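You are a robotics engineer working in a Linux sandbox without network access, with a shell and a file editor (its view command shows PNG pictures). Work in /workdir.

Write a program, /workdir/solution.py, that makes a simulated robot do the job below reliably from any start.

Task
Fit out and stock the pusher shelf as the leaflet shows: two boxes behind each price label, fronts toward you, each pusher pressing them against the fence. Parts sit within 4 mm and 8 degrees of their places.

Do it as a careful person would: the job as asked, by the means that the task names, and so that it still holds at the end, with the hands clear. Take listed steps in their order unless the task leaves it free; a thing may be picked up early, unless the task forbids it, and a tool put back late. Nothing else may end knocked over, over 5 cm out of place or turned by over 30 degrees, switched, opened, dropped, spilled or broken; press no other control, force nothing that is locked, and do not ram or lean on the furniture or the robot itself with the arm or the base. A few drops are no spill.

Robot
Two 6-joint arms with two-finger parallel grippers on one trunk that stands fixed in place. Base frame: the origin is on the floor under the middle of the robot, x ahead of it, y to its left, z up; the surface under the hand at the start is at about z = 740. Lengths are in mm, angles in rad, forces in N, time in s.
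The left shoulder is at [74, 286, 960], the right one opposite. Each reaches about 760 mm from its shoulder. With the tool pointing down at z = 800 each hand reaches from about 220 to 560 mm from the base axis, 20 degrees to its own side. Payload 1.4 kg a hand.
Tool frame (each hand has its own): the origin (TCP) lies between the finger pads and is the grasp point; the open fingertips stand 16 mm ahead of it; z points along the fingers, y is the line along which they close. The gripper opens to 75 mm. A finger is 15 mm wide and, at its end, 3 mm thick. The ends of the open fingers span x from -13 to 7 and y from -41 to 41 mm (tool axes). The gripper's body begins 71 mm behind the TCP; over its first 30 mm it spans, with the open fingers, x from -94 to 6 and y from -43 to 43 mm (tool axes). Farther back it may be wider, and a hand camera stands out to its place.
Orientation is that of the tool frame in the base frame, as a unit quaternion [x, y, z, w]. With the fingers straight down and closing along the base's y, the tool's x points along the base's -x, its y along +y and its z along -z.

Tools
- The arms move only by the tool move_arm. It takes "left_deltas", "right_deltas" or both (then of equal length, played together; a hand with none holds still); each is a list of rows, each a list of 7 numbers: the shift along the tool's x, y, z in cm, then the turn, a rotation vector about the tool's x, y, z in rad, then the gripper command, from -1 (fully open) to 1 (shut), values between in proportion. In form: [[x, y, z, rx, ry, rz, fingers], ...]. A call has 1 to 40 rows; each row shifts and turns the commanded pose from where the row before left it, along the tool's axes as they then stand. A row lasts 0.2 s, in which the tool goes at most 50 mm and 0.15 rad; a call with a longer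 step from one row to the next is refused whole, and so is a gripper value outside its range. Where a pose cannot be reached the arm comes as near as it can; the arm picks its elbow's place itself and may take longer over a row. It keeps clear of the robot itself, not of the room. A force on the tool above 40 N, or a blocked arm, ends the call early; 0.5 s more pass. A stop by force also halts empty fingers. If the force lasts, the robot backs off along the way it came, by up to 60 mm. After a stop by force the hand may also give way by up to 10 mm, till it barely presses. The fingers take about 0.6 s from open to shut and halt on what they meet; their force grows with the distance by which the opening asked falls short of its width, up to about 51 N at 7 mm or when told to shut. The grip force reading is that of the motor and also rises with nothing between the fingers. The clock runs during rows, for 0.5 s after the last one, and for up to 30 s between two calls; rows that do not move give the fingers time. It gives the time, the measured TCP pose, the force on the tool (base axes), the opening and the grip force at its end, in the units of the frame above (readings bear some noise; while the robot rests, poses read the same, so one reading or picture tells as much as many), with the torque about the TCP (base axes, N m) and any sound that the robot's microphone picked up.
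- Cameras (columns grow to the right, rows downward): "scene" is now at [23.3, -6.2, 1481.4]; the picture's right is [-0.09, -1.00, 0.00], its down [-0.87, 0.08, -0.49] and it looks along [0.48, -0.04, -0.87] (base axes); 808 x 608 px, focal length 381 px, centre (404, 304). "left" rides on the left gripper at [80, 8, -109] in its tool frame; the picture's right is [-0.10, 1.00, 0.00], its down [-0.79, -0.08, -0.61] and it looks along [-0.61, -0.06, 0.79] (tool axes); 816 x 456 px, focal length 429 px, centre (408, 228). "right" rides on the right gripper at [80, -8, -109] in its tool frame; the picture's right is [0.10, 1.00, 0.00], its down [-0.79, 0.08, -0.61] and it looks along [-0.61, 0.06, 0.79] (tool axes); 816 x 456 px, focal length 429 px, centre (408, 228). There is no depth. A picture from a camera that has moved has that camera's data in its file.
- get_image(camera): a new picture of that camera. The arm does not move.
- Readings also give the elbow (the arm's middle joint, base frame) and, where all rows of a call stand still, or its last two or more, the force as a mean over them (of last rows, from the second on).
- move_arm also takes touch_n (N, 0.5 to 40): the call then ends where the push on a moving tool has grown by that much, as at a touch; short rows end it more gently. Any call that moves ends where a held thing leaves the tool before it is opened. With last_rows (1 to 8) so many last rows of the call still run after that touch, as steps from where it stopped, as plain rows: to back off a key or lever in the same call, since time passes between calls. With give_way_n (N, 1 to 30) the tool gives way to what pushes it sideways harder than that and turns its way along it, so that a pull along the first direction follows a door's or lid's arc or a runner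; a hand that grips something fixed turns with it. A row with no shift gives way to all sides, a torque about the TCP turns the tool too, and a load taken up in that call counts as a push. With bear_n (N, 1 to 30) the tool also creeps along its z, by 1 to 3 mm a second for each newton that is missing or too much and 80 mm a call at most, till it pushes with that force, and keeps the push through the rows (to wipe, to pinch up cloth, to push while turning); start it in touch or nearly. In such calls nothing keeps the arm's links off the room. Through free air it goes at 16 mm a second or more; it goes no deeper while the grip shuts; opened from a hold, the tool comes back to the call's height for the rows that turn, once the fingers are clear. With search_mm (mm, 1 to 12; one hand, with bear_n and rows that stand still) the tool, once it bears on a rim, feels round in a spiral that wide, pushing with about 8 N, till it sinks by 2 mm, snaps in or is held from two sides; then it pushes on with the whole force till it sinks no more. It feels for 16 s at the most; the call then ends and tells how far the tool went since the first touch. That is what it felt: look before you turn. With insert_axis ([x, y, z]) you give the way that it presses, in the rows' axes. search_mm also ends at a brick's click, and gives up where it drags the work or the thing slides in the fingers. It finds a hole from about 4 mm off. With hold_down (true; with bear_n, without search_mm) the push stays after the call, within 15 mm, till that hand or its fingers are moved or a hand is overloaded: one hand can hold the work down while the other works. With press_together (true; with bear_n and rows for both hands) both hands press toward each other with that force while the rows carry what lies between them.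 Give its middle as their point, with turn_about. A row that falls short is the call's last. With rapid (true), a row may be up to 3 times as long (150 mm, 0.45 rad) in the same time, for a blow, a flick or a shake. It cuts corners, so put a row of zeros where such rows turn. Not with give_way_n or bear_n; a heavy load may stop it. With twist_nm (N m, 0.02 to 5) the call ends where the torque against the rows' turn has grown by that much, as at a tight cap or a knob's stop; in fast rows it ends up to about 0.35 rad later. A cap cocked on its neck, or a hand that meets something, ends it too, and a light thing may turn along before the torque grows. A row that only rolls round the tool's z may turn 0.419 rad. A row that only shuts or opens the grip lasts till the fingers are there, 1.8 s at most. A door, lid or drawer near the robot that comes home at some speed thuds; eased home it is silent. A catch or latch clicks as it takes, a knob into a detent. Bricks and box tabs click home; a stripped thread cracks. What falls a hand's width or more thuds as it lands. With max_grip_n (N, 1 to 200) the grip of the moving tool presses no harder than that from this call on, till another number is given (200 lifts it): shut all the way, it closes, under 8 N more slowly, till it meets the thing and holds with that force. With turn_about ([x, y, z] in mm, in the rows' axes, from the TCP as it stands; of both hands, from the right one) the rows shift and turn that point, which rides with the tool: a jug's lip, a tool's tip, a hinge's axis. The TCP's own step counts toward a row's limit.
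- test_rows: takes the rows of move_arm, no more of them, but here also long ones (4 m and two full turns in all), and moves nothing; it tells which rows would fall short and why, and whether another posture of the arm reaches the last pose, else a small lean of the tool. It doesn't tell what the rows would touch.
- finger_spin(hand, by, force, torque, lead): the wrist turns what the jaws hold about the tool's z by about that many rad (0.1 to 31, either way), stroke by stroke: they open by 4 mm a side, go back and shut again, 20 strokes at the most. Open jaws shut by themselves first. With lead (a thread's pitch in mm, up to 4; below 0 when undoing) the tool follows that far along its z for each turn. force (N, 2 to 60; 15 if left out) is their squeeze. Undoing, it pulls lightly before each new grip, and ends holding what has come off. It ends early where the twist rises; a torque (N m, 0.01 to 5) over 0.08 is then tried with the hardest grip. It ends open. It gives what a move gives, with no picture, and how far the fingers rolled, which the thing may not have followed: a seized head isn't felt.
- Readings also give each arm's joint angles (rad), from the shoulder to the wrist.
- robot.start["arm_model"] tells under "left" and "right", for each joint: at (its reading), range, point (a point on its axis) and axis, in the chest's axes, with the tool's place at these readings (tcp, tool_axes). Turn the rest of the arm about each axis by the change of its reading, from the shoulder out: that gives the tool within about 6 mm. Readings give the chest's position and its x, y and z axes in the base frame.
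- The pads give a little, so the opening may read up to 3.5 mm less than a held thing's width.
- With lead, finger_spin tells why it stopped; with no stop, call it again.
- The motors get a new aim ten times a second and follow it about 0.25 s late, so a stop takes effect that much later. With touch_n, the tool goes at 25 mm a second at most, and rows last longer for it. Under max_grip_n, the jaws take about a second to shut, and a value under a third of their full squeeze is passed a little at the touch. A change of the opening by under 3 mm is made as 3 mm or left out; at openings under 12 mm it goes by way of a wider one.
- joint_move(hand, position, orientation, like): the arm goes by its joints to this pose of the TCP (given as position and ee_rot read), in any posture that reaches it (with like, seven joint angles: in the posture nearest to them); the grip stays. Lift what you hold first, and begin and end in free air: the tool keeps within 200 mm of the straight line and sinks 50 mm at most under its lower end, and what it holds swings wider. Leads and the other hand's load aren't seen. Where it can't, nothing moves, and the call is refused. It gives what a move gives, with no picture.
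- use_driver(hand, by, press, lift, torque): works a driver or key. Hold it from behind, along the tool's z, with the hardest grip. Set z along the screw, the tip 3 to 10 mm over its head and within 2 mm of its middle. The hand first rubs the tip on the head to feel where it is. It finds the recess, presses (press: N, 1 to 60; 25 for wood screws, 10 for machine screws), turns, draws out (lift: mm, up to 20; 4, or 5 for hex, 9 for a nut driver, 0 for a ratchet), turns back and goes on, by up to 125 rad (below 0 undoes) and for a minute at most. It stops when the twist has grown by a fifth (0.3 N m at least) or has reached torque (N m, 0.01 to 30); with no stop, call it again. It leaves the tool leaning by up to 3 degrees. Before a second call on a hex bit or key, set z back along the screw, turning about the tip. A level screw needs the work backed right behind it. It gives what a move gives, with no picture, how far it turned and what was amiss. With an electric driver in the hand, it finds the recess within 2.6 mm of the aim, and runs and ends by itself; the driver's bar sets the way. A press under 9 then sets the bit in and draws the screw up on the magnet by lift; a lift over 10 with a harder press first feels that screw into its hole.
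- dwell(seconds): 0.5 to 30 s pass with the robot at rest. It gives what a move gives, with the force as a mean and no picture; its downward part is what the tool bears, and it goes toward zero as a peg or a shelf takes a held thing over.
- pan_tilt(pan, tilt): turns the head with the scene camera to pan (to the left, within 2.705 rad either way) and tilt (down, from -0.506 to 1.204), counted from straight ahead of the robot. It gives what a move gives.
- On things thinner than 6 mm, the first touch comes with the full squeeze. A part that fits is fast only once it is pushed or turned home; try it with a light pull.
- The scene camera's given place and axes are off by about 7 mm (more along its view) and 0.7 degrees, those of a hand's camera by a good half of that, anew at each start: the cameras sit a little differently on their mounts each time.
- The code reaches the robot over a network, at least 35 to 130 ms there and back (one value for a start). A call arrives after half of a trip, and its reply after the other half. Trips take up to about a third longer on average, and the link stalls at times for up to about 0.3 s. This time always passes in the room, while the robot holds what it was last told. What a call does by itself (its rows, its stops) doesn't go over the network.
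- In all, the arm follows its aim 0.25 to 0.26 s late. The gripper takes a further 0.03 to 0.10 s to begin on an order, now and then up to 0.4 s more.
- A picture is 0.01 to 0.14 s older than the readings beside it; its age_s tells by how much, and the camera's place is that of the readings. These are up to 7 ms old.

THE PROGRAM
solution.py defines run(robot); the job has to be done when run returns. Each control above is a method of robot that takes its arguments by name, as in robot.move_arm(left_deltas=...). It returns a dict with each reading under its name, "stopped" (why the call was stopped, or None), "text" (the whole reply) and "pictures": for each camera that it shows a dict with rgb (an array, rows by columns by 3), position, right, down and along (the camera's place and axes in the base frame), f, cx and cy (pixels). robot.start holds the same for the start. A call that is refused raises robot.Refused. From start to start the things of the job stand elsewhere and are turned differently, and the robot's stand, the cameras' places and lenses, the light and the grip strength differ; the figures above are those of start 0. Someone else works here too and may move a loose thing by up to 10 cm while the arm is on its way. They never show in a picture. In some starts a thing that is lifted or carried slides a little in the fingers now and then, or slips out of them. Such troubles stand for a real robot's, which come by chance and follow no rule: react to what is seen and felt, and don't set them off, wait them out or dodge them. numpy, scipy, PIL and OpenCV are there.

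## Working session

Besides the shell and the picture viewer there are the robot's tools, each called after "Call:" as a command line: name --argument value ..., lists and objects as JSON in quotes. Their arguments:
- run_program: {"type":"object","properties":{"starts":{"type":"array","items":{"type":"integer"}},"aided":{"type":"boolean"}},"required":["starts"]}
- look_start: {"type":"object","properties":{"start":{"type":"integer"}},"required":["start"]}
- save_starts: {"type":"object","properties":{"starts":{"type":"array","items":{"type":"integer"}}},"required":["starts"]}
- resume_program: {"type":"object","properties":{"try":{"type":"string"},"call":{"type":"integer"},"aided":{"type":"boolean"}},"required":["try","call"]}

Start 0 reads:
clock: 0.0
left_position: [266.4, 62.0, 963.7]
left_ee_rot: [0.001, 1.0, 0.0, 0.002]
left_contact_force: [0.4, 0.2, -0.3]
left_wrist_torque: [0.0, 0.03, 0.04]
left_gripper_width: 75.0
left_grip_force: 0.0
left_joint angles: [0.761, 0.279, 0.0, 1.569, 1.29, 1.574, 0.759]
left_elbow: [126.9, 236.0, 1214.0]
right_position: [301.1, -142.9, 1003.5]
right_ee_rot: [0.0, 1.0, 0.003, -0.001]
right_contact_force: [0.4, 0.1, 0.9]
right_wrist_torque: [0.0, 0.04, 0.01]
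right_gripper_width: 75.0
right_grip_force: 0.1
right_joint angles: [0.501, 0.208, 0.0, 1.503, 1.429, 1.566, 0.501]
right_elbow: [124.9, -264.1, 1217.9]
chest position: [0.0, -0.0, 959.8]
chest axes: [[1.0, -0.0002, 0.0], [0.0002, 1.0, 0.0], [0.0, 0.0, 1.0]]
head pan, tilt: [-0.089, 1.063]
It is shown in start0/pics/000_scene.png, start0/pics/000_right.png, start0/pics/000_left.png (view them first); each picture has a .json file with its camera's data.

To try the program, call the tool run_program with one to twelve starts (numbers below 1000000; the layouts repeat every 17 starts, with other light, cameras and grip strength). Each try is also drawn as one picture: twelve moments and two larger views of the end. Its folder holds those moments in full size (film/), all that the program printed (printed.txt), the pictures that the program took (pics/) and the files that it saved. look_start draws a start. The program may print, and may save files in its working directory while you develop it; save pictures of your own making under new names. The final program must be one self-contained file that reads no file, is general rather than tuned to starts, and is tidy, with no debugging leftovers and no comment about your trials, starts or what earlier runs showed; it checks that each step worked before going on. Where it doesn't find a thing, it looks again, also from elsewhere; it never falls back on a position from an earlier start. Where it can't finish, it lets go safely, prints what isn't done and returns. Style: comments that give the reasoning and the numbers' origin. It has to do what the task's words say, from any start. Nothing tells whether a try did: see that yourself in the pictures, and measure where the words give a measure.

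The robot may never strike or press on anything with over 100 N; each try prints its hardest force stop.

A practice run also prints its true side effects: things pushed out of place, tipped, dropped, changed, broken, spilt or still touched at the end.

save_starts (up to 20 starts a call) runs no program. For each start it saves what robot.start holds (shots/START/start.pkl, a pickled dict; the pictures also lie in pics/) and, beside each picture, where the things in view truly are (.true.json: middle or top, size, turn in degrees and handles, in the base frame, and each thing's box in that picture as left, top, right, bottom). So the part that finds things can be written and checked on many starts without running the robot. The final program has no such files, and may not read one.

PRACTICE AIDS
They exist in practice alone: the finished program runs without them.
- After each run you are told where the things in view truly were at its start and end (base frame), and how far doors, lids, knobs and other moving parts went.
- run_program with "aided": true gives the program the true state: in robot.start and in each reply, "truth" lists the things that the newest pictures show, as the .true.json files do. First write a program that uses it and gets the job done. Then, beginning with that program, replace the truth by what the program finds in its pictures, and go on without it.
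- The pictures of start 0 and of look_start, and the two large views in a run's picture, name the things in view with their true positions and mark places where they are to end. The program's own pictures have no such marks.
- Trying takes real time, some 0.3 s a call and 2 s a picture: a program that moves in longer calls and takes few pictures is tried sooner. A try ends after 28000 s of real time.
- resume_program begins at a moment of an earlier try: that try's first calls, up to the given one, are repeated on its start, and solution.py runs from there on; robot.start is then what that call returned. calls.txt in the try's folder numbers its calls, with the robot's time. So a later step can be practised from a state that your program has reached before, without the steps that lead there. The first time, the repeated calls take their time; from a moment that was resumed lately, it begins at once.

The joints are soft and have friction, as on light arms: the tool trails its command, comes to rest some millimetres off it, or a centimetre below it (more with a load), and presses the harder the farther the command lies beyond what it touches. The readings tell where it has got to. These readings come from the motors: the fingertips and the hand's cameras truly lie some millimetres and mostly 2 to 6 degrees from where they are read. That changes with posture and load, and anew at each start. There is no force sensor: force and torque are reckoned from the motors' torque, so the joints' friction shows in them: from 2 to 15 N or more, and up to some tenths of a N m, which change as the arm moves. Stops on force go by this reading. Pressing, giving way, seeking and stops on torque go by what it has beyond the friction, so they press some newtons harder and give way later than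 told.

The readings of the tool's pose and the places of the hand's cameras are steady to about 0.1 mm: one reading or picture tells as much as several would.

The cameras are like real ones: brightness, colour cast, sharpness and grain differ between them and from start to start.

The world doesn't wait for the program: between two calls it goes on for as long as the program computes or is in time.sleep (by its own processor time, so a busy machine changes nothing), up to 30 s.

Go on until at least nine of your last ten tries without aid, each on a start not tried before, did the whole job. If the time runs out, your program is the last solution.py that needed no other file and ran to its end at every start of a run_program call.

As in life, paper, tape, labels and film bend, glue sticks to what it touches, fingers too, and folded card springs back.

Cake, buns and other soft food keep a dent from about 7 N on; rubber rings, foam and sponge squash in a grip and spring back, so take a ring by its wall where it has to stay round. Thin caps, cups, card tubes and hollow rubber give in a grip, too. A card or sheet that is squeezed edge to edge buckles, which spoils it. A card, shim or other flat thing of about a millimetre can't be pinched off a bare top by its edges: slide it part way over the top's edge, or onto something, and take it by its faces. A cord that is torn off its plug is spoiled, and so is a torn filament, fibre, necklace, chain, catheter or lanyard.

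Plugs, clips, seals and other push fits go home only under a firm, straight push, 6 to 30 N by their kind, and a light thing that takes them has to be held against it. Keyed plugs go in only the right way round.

```bash
cd /workdir; ls -laR . | head -50; cat start0/pics/*.json; nproc; free -g; python3 -V
```

```text
.:
total 16
drwxr-xr-x  4 agent agent 4096 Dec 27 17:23 .
drwxr-xr-x 22 root  root  4096 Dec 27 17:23 ..
drwxr-xr-x  2 agent agent 4096 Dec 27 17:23 pics
drwxr-xr-x  3 agent agent 4096 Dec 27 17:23 start0

./pics:
total 8
drwxr-xr-x 2 agent agent 4096 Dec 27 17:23 .
drwxr-xr-x 4 agent agent 4096 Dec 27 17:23 ..

./start0:
total 12
drwxr-xr-x 3 agent agent 4096 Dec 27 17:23 .
drwxr-xr-x 4 agent agent 4096 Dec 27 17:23 ..
drwxr-xr-x 2 agent agent 4096 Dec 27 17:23 pics

./start0/pics:
total 1712
drwxr-xr-x 2 agent agent   4096 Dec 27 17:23 .
drwxr-xr-x 3 agent agent   4096 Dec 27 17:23 ..
-rw-r--r-- 1 agent agent    195 Jan  1  1970 000_left.json
-rw-r--r-- 1 agent agent 491884 Jan  1  1970 000_left.png
-rw-r--r-- 1 agent agent    197 Jan  1  1970 000_right.json
-rw-r--r-- 1 agent agent 492809 Jan  1  1970 000_right.png
-rw-r--r-- 1 agent agent    195 Jan  1  1970 000_scene.json
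-rw-r--r-- 1 agent agent 739306 Jan  1  1970 000_scene.png
{"position": [185.5, 69.1, 1072.6], "right": [0.099, 0.9951, 0.0007], "down": [0.7845, -0.0785, 0.6152], "along": [0.6122, -0.0604, -0.7884], "f": 429.3, "cx": 408.0, "cy": 228.0, "age_s": 0.041}{"position": [221.3, -150.3, 1113.7], "right": [-0.0983, 0.9951, 0.0051], "down": [0.7876, 0.0746, 0.6115], "along": [0.6082, 0.0642, -0.7912], "f": 429.3, "cx": 408.0, "cy": 228.0, "age_s": 0.018}{"position": [23.3, -6.2, 1481.4], "right": [-0.0885, -0.9961, 0.0], "down": [-0.8702, 0.0773, -0.4866], "along": [0.4847, -0.0431, -0.8736], "f": 381.2, "cx": 404.0, "cy": 304.0, "age_s": 0.031}2
               total        used        free      shared  buff/cache   available
Mem:               3           0           3           0           0           3
Swap:              0           0           0
Python 3.13.15
```

View /workdir/start0/pics/000_scene.png

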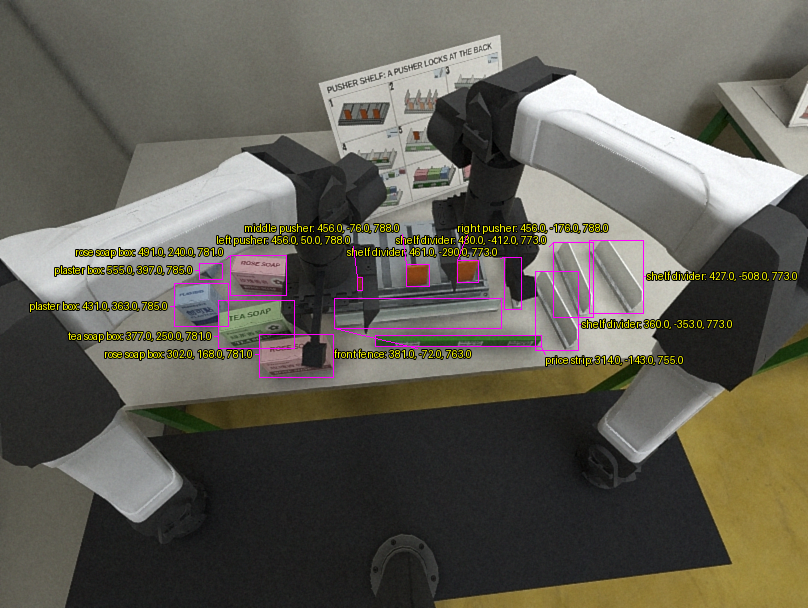

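View /workdir/start0/pics/000_right.png

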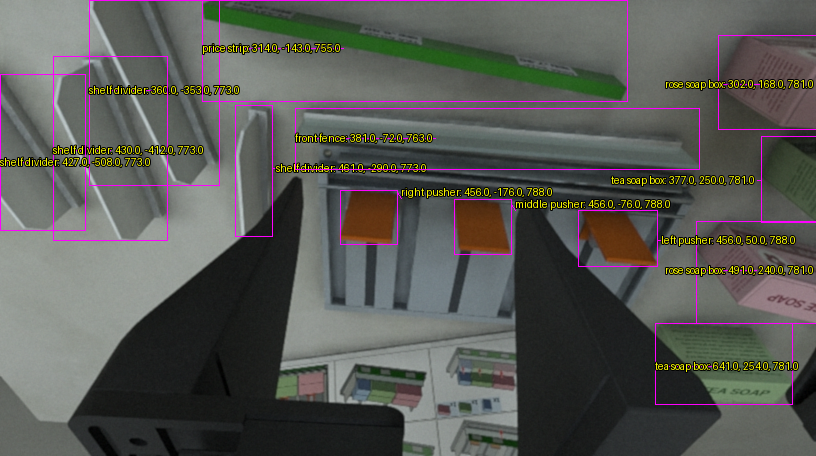

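View /workdir/start0/pics/000_left.png

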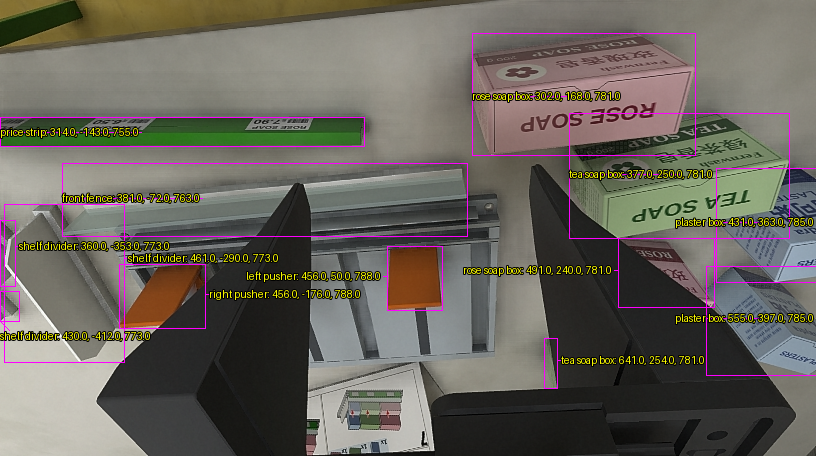

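Call:
save_starts --starts '[0,1,2,3,4,5,6,7,8,9,10,11,12,13,14,15,16]'

```text
shots/0: start.pkl, pics/000_scene.true.json, pics/000_right.true.json, pics/000_left.true.json
shots/1: start.pkl, pics/000_scene.true.json, pics/000_right.true.json, pics/000_left.true.json
shots/2: start.pkl, pics/000_scene.true.json, pics/000_right.true.json, pics/000_left.true.json
shots/3: start.pkl, pics/000_scene.true.json, pics/000_right.true.json, pics/000_left.true.json
shots/4: start.pkl, pics/000_scene.true.json, pics/000_right.true.json, pics/000_left.true.json
shots/5: start.pkl, pics/000_scene.true.json, pics/000_right.true.json, pics/000_left.true.json
shots/6: start.pkl, pics/000_scene.true.json, pics/000_right.true.json, pics/000_left.true.json
shots/7: start.pkl, pics/000_scene.true.json, pics/000_right.true.json, pics/000_left.true.json
shots/8: start.pkl, pics/000_scene.true.json, pics/000_right.true.json, pics/000_left.true.json
shots/9: start.pkl, pics/000_scene.true.json, pics/000_right.true.json, pics/000_left.true.json
shots/10: start.pkl, pics/000_scene.true.json, pics/000_right.true.json, pics/000_left.true.json
shots/11: start.pkl, pics/000_scene.true.json, pics/000_right.true.json, pics/000_left.true.json
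shots/12: start.pkl, pics/000_scene.true.json, pics/000_right.true.json, pics/000_left.true.json
shots/13: start.pkl, pics/000_scene.true.json, pics/000_right.true.json, pics/000_left.true.json
shots/14: start.pkl, pics/000_scene.true.json, pics/000_right.true.json, pics/000_left.true.json
shots/15: start.pkl, pics/000_scene.true.json, pics/000_right.true.json, pics/000_left.true.json
shots/16: start.pkl, pics/000_scene.true.json, pics/000_right.true.json, pics/000_left.true.json
```

Call:
look_start --start 1

```text
clock: 0.0
left_position: [317.8, 236.8, 1031.0]
left_ee_rot: [-0.001, 1.0, 0.002, 0.002]
left_contact_force: [-0.8, -0.4, -0.6]
left_wrist_torque: [0.0, 0.0, 0.0]
left_gripper_width: 75.0
left_grip_force: 0.0
left_joint angles: [0.208, 0.152, 0.0, 1.457, 1.527, 1.574, 0.209]
left_elbow: [118.9, 288.1, 1221.0]
right_position: [267.6, -53.5, 963.0]
right_ee_rot: [-0.001, 1.0, -0.002, 0.0]
right_contact_force: [-0.5, -1.2, -0.6]
right_wrist_torque: [0.04, 0.0, -0.01]
right_gripper_width: 75.0
right_grip_force: 0.0
right_joint angles: [0.777, 0.312, 0.0, 1.531, 1.302, 1.574, 0.775]
right_elbow: [132.0, -228.9, 1211.0]
chest position: [-0.0, 0.1, 960.0]
chest axes: [[1.0, -0.0002, 0.0], [0.0002, 1.0, 0.0], [0.0, 0.0, 1.0]]
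head pan, tilt: [0.155, 1.038]
pictures: runs/002_start1/pics/000_scene.png, runs/002_start1/pics/000_right.png, runs/002_start1/pics/000_left.png
```

```bash
cd /workdir; ls -R shots/0 runs; cat shots/0/pics/000_scene.true.json; echo; python3 -c "
import pickle
d=pickle.load(open('shots/0/start.pkl','rb'))
for k,v in d.items():
    if k=='pictures':
        for c,p in v.items(): print(c,{a:(b if a!='rgb' else b.shape) for a,b in p.items()})
    else: print(k,':',v)
"
```

```text
runs:
002_start1

runs/002_start1:
pics

runs/002_start1/pics:
000_left.json
000_left.png
000_right.json
000_right.png
000_scene.json
000_scene.png

shots/0:
pics
start.pkl

shots/0/pics:
000_left.json
000_left.png
000_left.true.json
000_right.json
000_right.png
000_right.true.json
000_scene.json
000_scene.png
000_scene.true.json
{"time_s": 0.0, "things": [{"name": "shelf divider", "centre": [461.0, -290.0, 773.0], "size": [16.0, 163.0, 66.0], "yaw": -95.0, "tilt": 0, "foot_top_z": [740.0, 806.0], "box": [504, 257, 521, 309]}, {"name": "shelf divider", "centre": [360.0, -353.0, 773.0], "size": [16.0, 163.0, 66.0], "yaw": -80.0, "tilt": 0, "foot_top_z": [740.0, 806.0], "box": [535, 271, 578, 350]}, {"name": "shelf divider", "centre": [430.0, -412.0, 773.0], "size": [16.0, 163.0, 66.0], "yaw": -87.0, "tilt": 0, "foot_top_z": [740.0, 806.0], "box": [553, 242, 593, 317]}, {"name": "shelf divider", "centre": [427.0, -508.0, 773.0], "size": [16.0, 163.0, 66.0], "yaw": -80.0, "tilt": 0, "foot_top_z": [740.0, 806.0], "box": [589, 240, 643, 313]}, {"name": "front fence", "centre": [381.0, -72.0, 763.0], "size": [340.0, 12.0, 46.0], "yaw": -89.0, "tilt": 0, "foot_top_z": [740.0, 786.0], "box": [334, 298, 501, 328]}, {"name": "rose soap box", "centre": [302.0, 168.0, 781.0], "size": [118.0, 42.0, 82.0],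 "yaw": -88.0, "tilt": 0, "foot_top_z": [740.0, 822.0], "box": [259, 334, 333, 377]}, {"name": "rose soap box", "centre": [491.0, 240.0, 781.0], "size": [118.0, 42.0, 82.0], "yaw": -101.0, "tilt": 0, "foot_top_z": [740.0, 822.0], "box": [230, 255, 286, 295]}, {"name": "tea soap box", "centre": [377.0, 250.0, 781.0], "size": [118.0, 42.0, 82.0], "yaw": -82.0, "tilt": 0, "foot_top_z": [740.0, 822.0], "box": [218, 300, 294, 348]}, {"name": "tea soap box", "centre": [641.0, 254.0, 781.0], "size": [118.0, 42.0, 82.0], "yaw": 92.0, "tilt": 0, "foot_top_z": [740.0, 822.0]}, {"name": "plaster box", "centre": [431.0, 363.0, 785.0], "size": [66.0, 40.0, 90.0], "yaw": -84.0, "tilt": 0, "foot_top_z": [740.0, 830.0], "box": [174, 283, 228, 326]}, {"name": "plaster box", "centre": [555.0, 397.0, 785.0], "size": [66.0, 40.0, 90.0], "yaw": -116.0, "tilt": 0, "foot_top_z": [740.0, 830.0], "box": [199, 263, 222, 279]}, {"name": "price strip", "centre": [314.0, -143.0, 755.0], "size": [328.0, 11.0, 30.0], "yaw": -95.0, "tilt": 0, "foot_top_z": [740.0, 770.0], "box": [375, 335, 541, 346]}, {"name": "left pusher", "centre": [456.0, 50.0, 788.0], "handles": [[449.0, 50.0, 823.0]], "moves": "slides", "axis": [1.0, 0.0, 0.0], "now": -0.0, "shut_open": [0.0, 135.0], "box": [357, 277, 362, 290]}, {"name": "right pusher", "centre": [456.0, -176.0, 788.0], "handles": [[448.0, -176.0, 823.0]], "moves": "slides", "axis": [1.0, 0.0, 0.0], "now": -0.0, "shut_open": [0.0, 135.0], "box": [457, 260, 478, 282]}, {"name": "middle pusher", "centre": [456.0, -76.0, 788.0], "handles": [[448.0, -76.0, 823.0]], "moves": "slides", "axis": [1.0, 0.0, 0.0], "now": -0.0, "shut_open": [0.0, 135.0], "box": [406, 264, 429, 286]}]}
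stopped : None
text : clock: 0.0
left_position: [266.4, 62.0, 963.7]
left_ee_rot: [0.001, 1.0, 0.0, 0.002]
left_contact_force: [0.4, 0.2, -0.3]
left_wrist_torque: [0.0, 0.03, 0.04]
left_gripper_width: 75.0
left_grip_force: 0.0
left_joint angles: [0.761, 0.279, 0.0, 1.569, 1.29, 1.574, 0.759]
left_elbow: [126.9, 236.0, 1214.0]
right_position: [301.1, -142.9, 1003.5]
right_ee_rot: [0.0, 1.0, 0.003, -0.001]
right_contact_force: [0.4, 0.1, 0.9]
right_wrist_torque: [0.0, 0.04, 0.01]
right_gripper_width: 75.0
right_grip_force: 0.1
right_joint angles: [0.501, 0.208, 0.0, 1.503, 1.429, 1.566, 0.501]
right_elbow: [124.9, -264.1, 1217.9]
chest position: [0.0, -0.0, 959.8]
chest axes: [[1.0, -0.0002, 0.0], [0.0002, 1.0, 0.0], [0.0, 0.0, 1.0]]
head pan, tilt: [-0.089, 1.063]
clock : 0.0
left_position : [266.4, 62.0, 963.7]
left_ee_rot : [0.001, 1.0, 0.0, 0.002]
left_contact_force : [0.4, 0.2, -0.3]
left_wrist_torque : [0.0, 0.03, 0.04]
left_gripper_width : 75.0
left_grip_force : 0.0
left_joint angles : [0.761, 0.279, 0.0, 1.569, 1.29, 1.574, 0.759]
left_elbow : [126.9, 236.0, 1214.0]
right_position : [301.1, -142.9, 1003.5]
right_ee_rot : [0.0, 1.0, 0.003, -0.001]
right_contact_force : [0.4, 0.1, 0.9]
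right_wrist_torque : [0.0, 0.04, 0.01]
right_gripper_width : 75.0
right_grip_force : 0.1
right_joint angles : [0.501, 0.208, 0.0, 1.503, 1.429, 1.566, 0.501]
right_elbow : [124.9, -264.1, 1217.9]
chest position : [0.0, -0.0, 959.8]
chest axes : [[1.0, -0.0002, 0.0], [0.0002, 1.0, 0.0], [0.0, 0.0, 1.0]]
head pan, tilt : [-0.089, 1.063]
scene {'position': array([  23.3,   -6.2, 1481.4]), 'right': array([-0.0885, -0.9961,  0.    ]), 'down': array([-0.8702,  0.0773, -0.4866]), 'along': array([ 0.4847, -0.0431, -0.8736]), 'f': 381.2, 'cx': 404.0, 'cy': 304.0, 'age_s': 0.031, 'rgb': (608, 808, 3)}
right {'position': array([ 221.3, -150.3, 1113.7]), 'right': array([-0.0983,  0.9951,  0.0051]), 'down': array([0.7876, 0.0746, 0.6115]), 'along': array([ 0.6082,  0.0642, -0.7912]), 'f': 429.3, 'cx': 408.0, 'cy': 228.0, 'age_s': 0.018, 'rgb': (456, 816, 3)}
left {'position': array([ 185.5,   69.1, 1072.6]), 'right': array([9.900e-02, 9.951e-01, 7.000e-04]), 'down': array([ 0.7845, -0.0785,  0.6152]), 'along': array([ 0.6122, -0.0604, -0.7884]), 'f': 429.3, 'cx': 408.0, 'cy': 228.0, 'age_s': 0.041, 'rgb': (456, 816, 3)}
arm_model : {'left': {'at': [0.76166, 0.2796, 0.0, 1.56888, 1.2905, 1.57394, 0.75939], 'range': [[-2.58309, 3.01942], [-1.53589, 2.05949], [0.0, 0.0], [0.03491, 3.05433], [-1.53589, 1.53589], [0.03491, 3.10669], [-2.05949, 2.05949]], 'point': [[60.0, 300.0, -40.9], [74.5, 286.2, 0.0], [74.5, 286.2, 0.0], [127.2, 235.9, 253.8], [309.6, 62.0, 244.3], [338.3, 34.6, 170.4], [309.9, 61.9, 135.0]], 'axis': [[0.0, 0.0, -1.0], [0.6901, 0.7237, 0.0], [0.0, 0.0, 0.0], [0.6901, 0.7237, 0.0], [0.6901, 0.7237, 0.0], [0.7237, -0.6901, 0.0027], [-0.0041, -0.0005, 1.0]], 'slides': [False, False, False, False, False, False, False], 'tcp': [266.4, 62.0, 3.8], 'tool_axes': [[-1.0, 0.0022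, -0.0041], [0.0022, 1.0, 0.0005], [0.0041, 0.0005, -1.0]]}, 'right': {'at': [0.50161, 0.207, 0.0, 1.5029, 1.4303, 1.56626, 0.50126], 'range': [[-2.58309, 3.01942], [-1.53589, 2.05949], [0.0, 0.0], [0.03491, 3.05433], [-1.53589, 1.53589], [0.03491, 3.10669], [-2.05949, 2.05949]], 'point': [[60.0, -300.0, -40.9], [77.5, -290.4, 0.0], [77.5, -290.4, 0.0], [125.1, -264.3, 258.4], [345.2, -143.6, 283.8], [379.9, -124.6, 209.8], [345.2, -143.4, 174.5]], 'axis': [[0.0, 0.0, 1.0], [-0.4809, 0.8768, 0.0], [0.0, 0.0, 0.0], [-0.4809, 0.8768, 0.0], [-0.4809, 0.8768, 0.0], [-0.8768, -0.4809, -0.0013], [-0.0011, 0.0046, -1.0]], 'slides': [False, False, False, False, False, False, False], 'tcp': [301.1, -142.8, 43.5], 'tool_axes': [[-1.0, -0.0003, 0.0011], [-0.0003, 1.0, 0.0046], [-0.0011, 0.0046, -1.0]]}}
```

View /workdir/runs/002_start1/pics/000_scene.png

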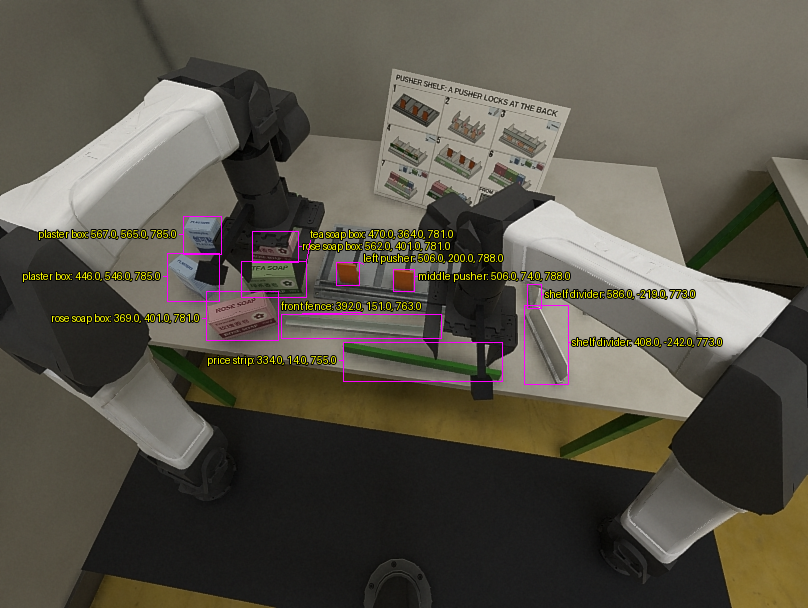

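```bash
cd /workdir; cat > /tmp/tab.py <<'E'
import json,glob,pickle
for s in range(17):
    th={}
    for c in ['scene','left','right']:
        for t in json.load(open(f'shots/{s}/pics/000_{c}.true.json'))['things']:
            th[(t['name'],tuple(t['centre']))]=t
    d=pickle.load(open(f'shots/{s}/start.pkl','rb'))
    print('--',s,d['left_position'],d['right_position'],d['head pan, tilt'],d['chest position'],[ (c,p['f']) for c,p in d['pictures'].items()], d['pictures']['scene']['position'])
    for k in sorted(th):
        t=th[k]; print('  ',k[0],[int(x) for x in k[1]],t.get('size',''),t.get('yaw',''),t.get('axis',''))
E
python3 /tmp/tab.py
python3 -c "
from PIL import Image
W=Image.new('RGB',(808*2,420*3))
for j,grp in enumerate([range(0,6),range(6,12),range(12,17)]):
    W=Image.new('RGB',(808*2,440*3))
    for i,s in enumerate(grp):
        W.paste(Image.open(f'shots/{s}/pics/000_scene.png').crop((0,20,808,460)),((i%2)*808,(i//2)*440))
    W.save(f'/tmp/m{j}.png')
"
```

```text
-- 0 [266.4, 62.0, 963.7] [301.1, -142.9, 1003.5] [-0.089, 1.063] [0.0, -0.0, 959.8] [('scene', 381.2), ('right', 429.3), ('left', 429.3)] [  23.3   -6.2 1481.4]
   front fence [381, -72, 763] [340.0, 12.0, 46.0] -89.0 
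   left pusher [456, 50, 788]   [1.0, 0.0, 0.0]
   middle pusher [456, -76, 788]   [1.0, 0.0, 0.0]
   plaster box [431, 363, 785] [66.0, 40.0, 90.0] -84.0 
   plaster box [555, 397, 785] [66.0, 40.0, 90.0] -116.0 
   price strip [314, -143, 755] [328.0, 11.0, 30.0] -95.0 
   right pusher [456, -176, 788]   [1.0, 0.0, 0.0]
   rose soap box [302, 168, 781] [118.0, 42.0, 82.0] -88.0 
   rose soap box [491, 240, 781] [118.0, 42.0, 82.0] -101.0 
   shelf divider [360, -353, 773] [16.0, 163.0, 66.0] -80.0 
   shelf divider [427, -508, 773] [16.0, 163.0, 66.0] -80.0 
   shelf divider [430, -412, 773] [16.0, 163.0, 66.0] -87.0 
   shelf divider [461, -290, 773] [16.0, 163.0, 66.0] -95.0 
   tea soap box [377, 250, 781] [118.0, 42.0, 82.0] -82.0 
   tea soap box [641, 254, 781] [118.0, 42.0, 82.0] 92.0 
-- 1 [317.8, 236.8, 1031.0] [267.6, -53.5, 963.0] [0.155, 1.038] [-0.0, 0.1, 960.0] [('scene', 375.3), ('right', 429.3), ('left', 429.3)] [  24.5   11.1 1483.1]
   front fence [392, 151, 763] [340.0, 12.0, 46.0] -87.0 
   left pusher [506, 200, 788]   [1.0, 0.0, 0.0]
   middle pusher [506, 74, 788]   [1.0, 0.0, 0.0]
   plaster box [446, 546, 785] [66.0, 40.0, 90.0] -114.0 
   plaster box [567, 565, 785] [66.0, 40.0, 90.0] -87.0 
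   price strip [334, 14, 755] [328.0, 11.0, 30.0] 87.0 
   right pusher [506, -26, 788]   [1.0, 0.0, 0.0]
   rose soap box [369, 401, 781] [118.0, 42.0, 82.0] -62.0 
   rose soap box [562, 401, 781] [118.0, 42.0, 82.0] -89.0 
   shelf divider [408, -242, 773] [16.0, 163.0, 66.0] -68.0 
   shelf divider [525, -135, 773] [16.0, 163.0, 66.0] -105.0 
   shelf divider [585, -344, 773] [16.0, 163.0, 66.0] -90.0 
   shelf divider [586, -219, 773] [16.0, 163.0, 66.0] -88.0 
   tea soap box [470, 364, 781] [118.0, 42.0, 82.0] -80.0 
   tea soap box [662, 416, 781] [118.0, 42.0, 82.0] -60.0 
-- 2 [340.8, 201.6, 962.8] [266.0, -56.5, 963.6] [0.077, 1.087] [-0.0, 0.2, 960.1] [('scene', 400.7), ('right', 429.3), ('left', 429.3)] [  21.5    5.2 1479.7]
   front fence [296, 124, 763] [340.0, 12.0, 46.0] -87.0 
   left pusher [406, 150, 788]   [1.0, 0.0, 0.0]
   middle pusher [406, 24, 788]   [1.0, 0.0, 0.0]
   plaster box [362, 482, 785] [66.0, 40.0, 90.0] -91.0 
   plaster box [485, 474, 785] [66.0, 40.0, 90.0] -94.0 
   price strip [235, -26, 755] [328.0, 11.0, 30.0] -89.0 
   right pusher [406, -76, 788]   [1.0, 0.0, 0.0]
   rose soap box [269, 379, 781] [118.0, 42.0, 82.0] -89.0 
   rose soap box [441, 330, 781] [118.0, 42.0, 82.0] -83.0 
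   shelf divider [300, -256, 773] [16.0, 163.0, 66.0] -102.0 
   shelf divider [433, -164, 773] [16.0, 163.0, 66.0] -87.0 
   shelf divider [502, -287, 773] [16.0, 163.0, 66.0] -92.0 
   shelf divider [508, -402, 773] [16.0, 163.0, 66.0] -114.0 
   tea soap box [359, 316, 781] [118.0, 42.0, 82.0] -88.0 
   tea soap box [553, 352, 781] [118.0, 42.0, 82.0] -92.0 
-- 3 [272.9, 445.7, 961.2] [250.4, -107.7, 1013.1] [-0.065, 1.075] [0.0, 0.1, 960.0] [('scene', 394.5), ('right', 429.3), ('left', 429.3)] [  22.5   -4.5 1480.5]
   front fence [351, -8, 763] [340.0, 12.0, 46.0] -89.0 
   left pusher [456, 50, 788]   [1.0, 0.0, 0.0]
   middle pusher [456, -76, 788]   [1.0, 0.0, 0.0]
   plaster box [411, 422, 785] [66.0, 40.0, 90.0] -75.0 
   plaster box [530, 347, 785] [66.0, 40.0, 90.0] 21.0 
   price strip [268, 162, 755] [328.0, 11.0, 30.0] 90.0 
   right pusher [456, -176, 788]   [1.0, 0.0, 0.0]
   rose soap box [329, 241, 781] [118.0, 42.0, 82.0] -94.0 
   rose soap box [525, 220, 781] [118.0, 42.0, 82.0] -95.0 
   shelf divider [365, -318, 773] [16.0, 163.0, 66.0] -98.0 
   shelf divider [379, -481, 773] [16.0, 163.0, 66.0] -80.0 
   shelf divider [412, -394, 773] [16.0, 163.0, 66.0] -86.0 
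   shelf divider [545, -296, 773] [16.0, 163.0, 66.0] -85.0 
   tea soap box [418, 240, 781] [118.0, 42.0, 82.0] -114.0 
   tea soap box [657, 222, 781] [118.0, 42.0, 82.0] -121.0 
-- 4 [367.4, 206.3, 963.5] [312.1, -112.4, 963.3] [0.026, 1.07] [0.0, -0.1, 960.0] [('scene', 325.8), ('right', 429.3), ('left', 429.3)] [  23.2    1.8 1481. ]
   front fence [356, -29, 763] [340.0, 12.0, 46.0] -86.0 
   leaflet [763, 36, 873] [420.0, 193.0, 265.0] -91.0 
   left pusher [456, 100, 788]   [1.0, 0.0, 0.0]
   middle pusher [456, -26, 788]   [1.0, 0.0, 0.0]
   plaster box [436, 406, 785] [66.0, 40.0, 90.0] -96.0 
   plaster box [518, 384, 785] [66.0, 40.0, 90.0] -62.0 
   price strip [288, 6, 755] [328.0, 11.0, 30.0] -94.0 
   right pusher [456, -126, 788]   [1.0, 0.0, 0.0]
   rose soap box [310, 300, 781] [118.0, 42.0, 82.0] -89.0 
   rose soap box [507, 260, 781] [118.0, 42.0, 82.0] -97.0 
   shelf divider [375, -359, 773] [16.0, 163.0, 66.0] -76.0 
   shelf divider [379, -295, 773] [16.0, 163.0, 66.0] -85.0 
   shelf divider [497, -237, 773] [16.0, 163.0, 66.0] -86.0 
   shelf divider [570, -402, 773] [16.0, 163.0, 66.0] -102.0 
   tea soap box [429, 261, 781] [118.0, 42.0, 82.0] -77.0 
   tea soap box [601, 355, 781] [118.0, 42.0, 82.0] -77.0 
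-- 5 [243.8, 483.2, 1024.4] [257.4, -88.0, 993.3] [0.161, 1.014] [-0.1, 0.1, 960.1] [('scene', 351.1), ('right', 429.3), ('left', 429.3)] [  26.2   11.8 1484.9]
   front fence [384, -28, 763] [340.0, 12.0, 46.0] -90.0 
   left pusher [506, 150, 788]   [1.0, 0.0, 0.0]
   middle pusher [506, 24, 788]   [1.0, 0.0, 0.0]
   plaster box [437, 506, 785] [66.0, 40.0, 90.0] -78.0 
   plaster box [631, 444, 785] [66.0, 40.0, 90.0] -91.0 
   price strip [323, 117, 755] [328.0, 11.0, 30.0] 84.0 
   right pusher [506, -76, 788]   [1.0, 0.0, 0.0]
   rose soap box [367, 363, 781] [118.0, 42.0, 82.0] -85.0 
   rose soap box [559, 319, 781] [118.0, 42.0, 82.0] 91.0 
   shelf divider [432, -254, 773] [16.0, 163.0, 66.0] -97.0 
   shelf divider [526, -300, 773] [16.0, 163.0, 66.0] -90.0 
   shelf divider [566, -184, 773] [16.0, 163.0, 66.0] -104.0 
   shelf divider [605, -410, 773] [16.0, 163.0, 66.0] -96.0 
   tea soap box [448, 318, 781] [118.0, 42.0, 82.0] -93.0 
   tea soap box [670, 322, 781] [118.0, 42.0, 82.0] -82.0 
-- 6 [270.1, 42.5, 989.3] [311.9, -242.0, 1000.5] [-0.201, 1.059] [-0.0, -0.0, 960.0] [('scene', 353.8), ('right', 429.3), ('left', 429.3)] [  22.4  -14.  1481.5]
   front fence [371, -85, 763] [340.0, 12.0, 46.0] -95.0 
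   left pusher [456, 0, 788]   [1.0, 0.0, 0.0]
   middle pusher [456, -126, 788]   [1.0, 0.0, 0.0]
   plaster box [435, 356, 785] [66.0, 40.0, 90.0] -76.0 
   plaster box [621, 337, 785] [66.0, 40.0, 90.0] -100.0 
   price strip [327, -62, 755] [328.0, 11.0, 30.0] -90.0 
   right pusher [456, -226, 788]   [1.0, 0.0, 0.0]
   rose soap box [356, 204, 781] [118.0, 42.0, 82.0] -90.0 
   rose soap box [491, 166, 781] [118.0, 42.0, 82.0] -94.0 
   shelf divider [408, -548, 773] [16.0, 163.0, 66.0] -101.0 
   shelf divider [415, -406, 773] [16.0, 163.0, 66.0] -91.0 
   shelf divider [426, -339, 773] [16.0, 163.0, 66.0] -88.0 
   shelf divider [501, -449, 773] [16.0, 163.0, 66.0] -89.0 
   tea soap box [428, 206, 781] [118.0, 42.0, 82.0] -90.0 
   tea soap box [596, 205, 781] [118.0, 42.0, 82.0] 68.0 
-- 7 [257.6, 464.6, 1018.7] [303.8, -140.4, 963.8] [0.049, 0.887] [0.2, 0.1, 960.0] [('scene', 406.4), ('right', 429.3), ('left', 429.3)] [  35.3    4.  1494.6]
   front fence [426, -33, 763] [340.0, 12.0, 46.0] -92.0 
   left pusher [506, 100, 788]   [1.0, 0.0, 0.0]
   middle pusher [506, -26, 788]   [1.0, 0.0, 0.0]
   plaster box [399, 421, 785] [66.0, 40.0, 90.0] -89.0 
   plaster box [579, 429, 785] [66.0, 40.0, 90.0] -95.0 
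   price strip [337, -26, 755] [328.0, 11.0, 30.0] 87.0 
   right pusher [506, -126, 788]   [1.0, 0.0, 0.0]
   rose soap box [359, 276, 781] [118.0, 42.0, 82.0] -76.0 
   rose soap box [536, 297, 781] [118.0, 42.0, 82.0] -83.0 
   shelf divider [472, -359, 773] [16.0, 163.0, 66.0] -92.0 
   shelf divider [530, -443, 773] [16.0, 163.0, 66.0] -66.0 
   shelf divider [571, -309, 773] [16.0, 163.0, 66.0] -94.0 
   shelf divider [576, -231, 773] [16.0, 163.0, 66.0] -79.0 
   tea soap box [445, 286, 781] [118.0, 42.0, 82.0] -80.0 
   tea soap box [709, 312, 781] [118.0, 42.0, 82.0] -117.0 
-- 8 [321.2, 89.1, 963.8] [328.1, -219.8, 963.6] [-0.136, 1.108] [-0.0, -0.1, 960.1] [('scene', 326.5), ('right', 429.3), ('left', 429.3)] [  19.6   -8.9 1478.3]
   front fence [311, -70, 763] [340.0, 12.0, 46.0] -95.0 
   left pusher [406, 50, 788]   [1.0, 0.0, 0.0]
   middle pusher [406, -76, 788]   [1.0, 0.0, 0.0]
   plaster box [297, 292, 785] [66.0, 40.0, 90.0] -67.0 
   plaster box [531, 331, 785] [66.0, 40.0, 90.0] 66.0 
   price strip [263, -75, 755] [328.0, 11.0, 30.0] -92.0 
   right pusher [406, -176, 788]   [1.0, 0.0, 0.0]
   rose soap box [269, 175, 781] [118.0, 42.0, 82.0] 18.0 
   rose soap box [439, 220, 781] [118.0, 42.0, 82.0] -82.0 
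   shelf divider [385, -421, 773] [16.0, 163.0, 66.0] -95.0 
   shelf divider [410, -288, 773] [16.0, 163.0, 66.0] -76.0 
   shelf divider [415, -355, 773] [16.0, 163.0, 66.0] -83.0 
   shelf divider [524, -506, 773] [16.0, 163.0, 66.0] -95.0 
   tea soap box [370, 235, 781] [118.0, 42.0, 82.0] -88.0 
   tea soap box [552, 225, 781] [118.0, 42.0, 82.0] 29.0 
-- 9 [305.7, 131.7, 1014.4] [303.8, -139.4, 963.4] [0.012, 1.07] [-0.1, -0.0, 960.1] [('scene', 371.3), ('right', 429.3), ('left', 429.3)] [2.3100e+01 9.0000e-01 1.4809e+03]
   front fence [316, -29, 763] [340.0, 12.0, 46.0] -90.0 
   left pusher [406, 100, 788]   [1.0, 0.0, 0.0]
   middle pusher [406, -26, 788]   [1.0, 0.0, 0.0]
   plaster box [290, 445, 785] [66.0, 40.0, 90.0] -90.0 
   plaster box [571, 448, 785] [66.0, 40.0, 90.0] -55.0 
   price strip [239, -61, 755] [328.0, 11.0, 30.0] 86.0 
   right pusher [406, -126, 788]   [1.0, 0.0, 0.0]
   rose soap box [271, 301, 781] [118.0, 42.0, 82.0] -94.0 
   rose soap box [443, 293, 781] [118.0, 42.0, 82.0] 120.0 
   shelf divider [342, -354, 773] [16.0, 163.0, 66.0] -99.0 
   shelf divider [435, -228, 773] [16.0, 163.0, 66.0] -98.0 
   shelf divider [441, -289, 773] [16.0, 163.0, 66.0] -91.0 
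   shelf divider [450, -465, 773] [16.0, 163.0, 66.0] -122.0 
   tea soap box [346, 292, 781] [118.0, 42.0, 82.0] 94.0 
   tea soap box [600, 311, 781] [118.0, 42.0, 82.0] -75.0 
-- 10 [286.9, 430.5, 962.8] [295.2, -154.4, 1018.9] [-0.063, 1.025] [0.1, -0.2, 959.8] [('scene', 304.4), ('right', 429.3), ('left', 429.3)] [  26.2   -4.5 1484.1]
   front fence [406, -99, 763] [340.0, 12.0, 46.0] -82.0 
   left pusher [506, 0, 788]   [1.0, 0.0, 0.0]
   middle pusher [506, -126, 788]   [1.0, 0.0, 0.0]
   plaster box [469, 351, 785] [66.0, 40.0, 90.0] 169.0 
   plaster box [562, 340, 785] [66.0, 40.0, 90.0] -98.0 
   price strip [325, -217, 755] [328.0, 11.0, 30.0] 88.0 
   right pusher [506, -226, 788]   [1.0, 0.0, 0.0]
   rose soap box [378, 149, 781] [118.0, 42.0, 82.0] -106.0 
   rose soap box [552, 197, 781] [118.0, 42.0, 82.0] -80.0 
   shelf divider [469, -314, 773] [16.0, 163.0, 66.0] -94.0 
   shelf divider [494, -476, 773] [16.0, 163.0, 66.0] -88.0 
   shelf divider [527, -397, 773] [16.0, 163.0, 66.0] -72.0 
   shelf divider [559, -563, 773] [16.0, 163.0, 66.0] -70.0 
   tea soap box [469, 182, 781] [118.0, 42.0, 82.0] -94.0 
   tea soap box [651, 233, 781] [118.0, 42.0, 82.0] 94.0 
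-- 11 [243.7, 485.5, 961.1] [307.1, -126.0, 999.7] [0.094, 1.031] [-0.0, -0.0, 960.0] [('scene', 303.7), ('right', 429.3), ('left', 429.3)] [  25.6    6.7 1483.7]
   front fence [407, 22, 763] [340.0, 12.0, 46.0] -85.0 
   left pusher [506, 150, 788]   [1.0, 0.0, 0.0]
   middle pusher [506, 24, 788]   [1.0, 0.0, 0.0]
   plaster box [365, 475, 785] [66.0, 40.0, 90.0] -60.0 
   plaster box [534, 455, 785] [66.0, 40.0, 90.0] -63.0 
   price strip [332, 39, 755] [328.0, 11.0, 30.0] -91.0 
   right pusher [506, -76, 788]   [1.0, 0.0, 0.0]
   rose soap box [364, 312, 781] [118.0, 42.0, 82.0] -105.0 
   rose soap box [548, 319, 781] [118.0, 42.0, 82.0] -96.0 
   shelf divider [451, -305, 773] [16.0, 163.0, 66.0] -102.0 
   shelf divider [460, -208, 773] [16.0, 163.0, 66.0] -92.0 
   shelf divider [495, -247, 773] [16.0, 163.0, 66.0] -93.0 
   shelf divider [505, -381, 773] [16.0, 163.0, 66.0] -99.0 
   tea soap box [455, 322, 781] [118.0, 42.0, 82.0] -75.0 
   tea soap box [668, 318, 781] [118.0, 42.0, 82.0] -13.0 
-- 12 [343.2, 193.8, 963.3] [350.6, -178.7, 963.0] [0.038, 1.086] [-0.1, 0.2, 960.0] [('scene', 403.4), ('right', 429.3), ('left', 429.3)] [  21.8    2.6 1479.9]
   front fence [319, 3, 763] [340.0, 12.0, 46.0] -90.0 
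   left pusher [406, 100, 788]   [1.0, 0.0, 0.0]
   middle pusher [406, -26, 788]   [1.0, 0.0, 0.0]
   plaster box [295, 451, 785] [66.0, 40.0, 90.0] -110.0 
   plaster box [394, 449, 785] [66.0, 40.0, 90.0] 26.0 
   price strip [260, 17, 755] [328.0, 11.0, 30.0] 79.0 
   right pusher [406, -126, 788]   [1.0, 0.0, 0.0]
   rose soap box [262, 284, 781] [118.0, 42.0, 82.0] -72.0 
   rose soap box [444, 269, 781] [118.0, 42.0, 82.0] -84.0 
   shelf divider [344, -434, 773] [16.0, 163.0, 66.0] -76.0 
   shelf divider [379, -240, 773] [16.0, 163.0, 66.0] -78.0 
   shelf divider [392, -305, 773] [16.0, 163.0, 66.0] -83.0 
   shelf divider [460, -363, 773] [16.0, 163.0, 66.0] -88.0 
   tea soap box [368, 297, 781] [118.0, 42.0, 82.0] -97.0 
   tea soap box [560, 371, 781] [118.0, 42.0, 82.0] 115.0 
-- 13 [321.3, 87.4, 964.0] [372.6, -203.9, 963.1] [-0.148, 1.136] [0.0, -0.2, 960.0] [('scene', 339.7), ('right', 429.3), ('left', 429.3)] [  17.3   -9.4 1476.5]
   front fence [265, -46, 763] [340.0, 12.0, 46.0] -88.0 
   leaflet [688, -49, 873] [420.0, 193.0, 265.0] -93.0 
   left pusher [356, 50, 788]   [1.0, 0.0, 0.0]
   middle pusher [356, -76, 788]   [1.0, 0.0, 0.0]
   plaster box [210, 339, 785] [66.0, 40.0, 90.0] -85.0 
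   plaster box [282, 387, 785] [66.0, 40.0, 90.0] -115.0 
   price strip [222, -129, 755] [328.0, 11.0, 30.0] -88.0 
   right pusher [356, -176, 788]   [1.0, 0.0, 0.0]
   rose soap box [252, 217, 781] [118.0, 42.0, 82.0] -92.0 
   rose soap box [384, 210, 781] [118.0, 42.0, 82.0] -91.0 
   shelf divider [252, -491, 773] [16.0, 163.0, 66.0] -92.0 
   shelf divider [413, -325, 773] [16.0, 163.0, 66.0] -92.0 
   shelf divider [421, -410, 773] [16.0, 163.0, 66.0] -105.0 
   shelf divider [423, -276, 773] [16.0, 163.0, 66.0] -84.0 
   tea soap box [323, 230, 781] [118.0, 42.0, 82.0] -92.0 
   tea soap box [498, 257, 781] [118.0, 42.0, 82.0] 2.0 
-- 14 [220.3, 507.5, 962.7] [271.8, -19.6, 963.3] [0.209, 1.077] [0.2, -0.0, 959.9] [('scene', 310.2), ('right', 429.3), ('left', 429.3)] [  21.    14.3 1480.4]
   front fence [367, 89, 763] [340.0, 12.0, 46.0] -94.0 
   left pusher [456, 200, 788]   [1.0, 0.0, 0.0]
   middle pusher [456, 74, 788]   [1.0, 0.0, 0.0]
   plaster box [420, 527, 785] [66.0, 40.0, 90.0] 150.0 
   plaster box [519, 520, 785] [66.0, 40.0, 90.0] -117.0 
   price strip [286, 44, 755] [328.0, 11.0, 30.0] 91.0 
   right pusher [456, -26, 788]   [1.0, 0.0, 0.0]
   rose soap box [356, 361, 781] [118.0, 42.0, 82.0] -95.0 
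   rose soap box [497, 391, 781] [118.0, 42.0, 82.0] -86.0 
   shelf divider [395, -262, 773] [16.0, 163.0, 66.0] -94.0 
   shelf divider [428, -197, 773] [16.0, 163.0, 66.0] -76.0 
   shelf divider [436, -138, 773] [16.0, 163.0, 66.0] -87.0 
   shelf divider [448, -340, 773] [16.0, 163.0, 66.0] -114.0 
   tea soap box [420, 367, 781] [118.0, 42.0, 82.0] -90.0 
   tea soap box [663, 441, 781] [118.0, 42.0, 82.0] 104.0 
-- 15 [236.1, 489.0, 1028.2] [253.3, -98.0, 1018.5] [0.079, 1.07] [-0.1, -0.1, 960.1] [('scene', 351.5), ('right', 429.3), ('left', 429.3)] [  22.9    5.4 1480.9]
   front fence [313, 114, 763] [340.0, 12.0, 46.0] -90.0 
   left pusher [406, 150, 788]   [1.0, 0.0, 0.0]
   middle pusher [406, 24, 788]   [1.0, 0.0, 0.0]
   plaster box [322, 474, 785] [66.0, 40.0, 90.0] 159.0 
   plaster box [483, 505, 785] [66.0, 40.0, 90.0] -101.0 
   price strip [267, -121, 755] [328.0, 11.0, 30.0] 87.0 
   right pusher [406, -76, 788]   [1.0, 0.0, 0.0]
   rose soap box [247, 232, 781] [118.0, 42.0, 82.0] -92.0 
   rose soap box [472, 341, 781] [118.0, 42.0, 82.0] -84.0 
   shelf divider [311, -392, 773] [16.0, 163.0, 66.0] -99.0 
   shelf divider [338, -315, 773] [16.0, 163.0, 66.0] -89.0 
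   shelf divider [444, -190, 773] [16.0, 163.0, 66.0] -85.0 
   shelf divider [494, -260, 773] [16.0, 163.0, 66.0] -94.0 
   tea soap box [376, 320, 781] [118.0, 42.0, 82.0] 103.0 
   tea soap box [558, 330, 781] [118.0, 42.0, 82.0] -67.0 
-- 16 [260.6, 467.5, 1001.3] [263.0, -458.3, 1015.1] [-0.007, 0.876] [-0.2, 0.2, 960.1] [('scene', 331.0), ('right', 429.3), ('left', 429.3)] [ 3.6000e+01 -5.0000e-01  1.4956e+03]
   front fence [422, 17, 763] [340.0, 12.0, 46.0] -90.0 
   plaster box [460, 452, 785] [66.0, 40.0, 90.0] -124.0 
   plaster box [619, 385, 785] [66.0, 40.0, 90.0] -122.0 
   price strip [362, -164, 755] [328.0, 11.0, 30.0] -80.0 
   rose soap box [372, 252, 781] [118.0, 42.0, 82.0] -86.0 
   rose soap box [540, 315, 781] [118.0, 42.0, 82.0] -89.0 
   shelf divider [523, -355, 773] [16.0, 163.0, 66.0] -105.0 
   shelf divider [556, -300, 773] [16.0, 163.0, 66.0] -90.0 
   shelf divider [576, -256, 773] [16.0, 163.0, 66.0] -91.0 
   shelf divider [577, -470, 773] [16.0, 163.0, 66.0] -98.0 
   tea soap box [459, 282, 781] [118.0, 42.0, 82.0] 66.0 
   tea soap box [715, 287, 781] [118.0, 42.0, 82.0] 87.0 
```

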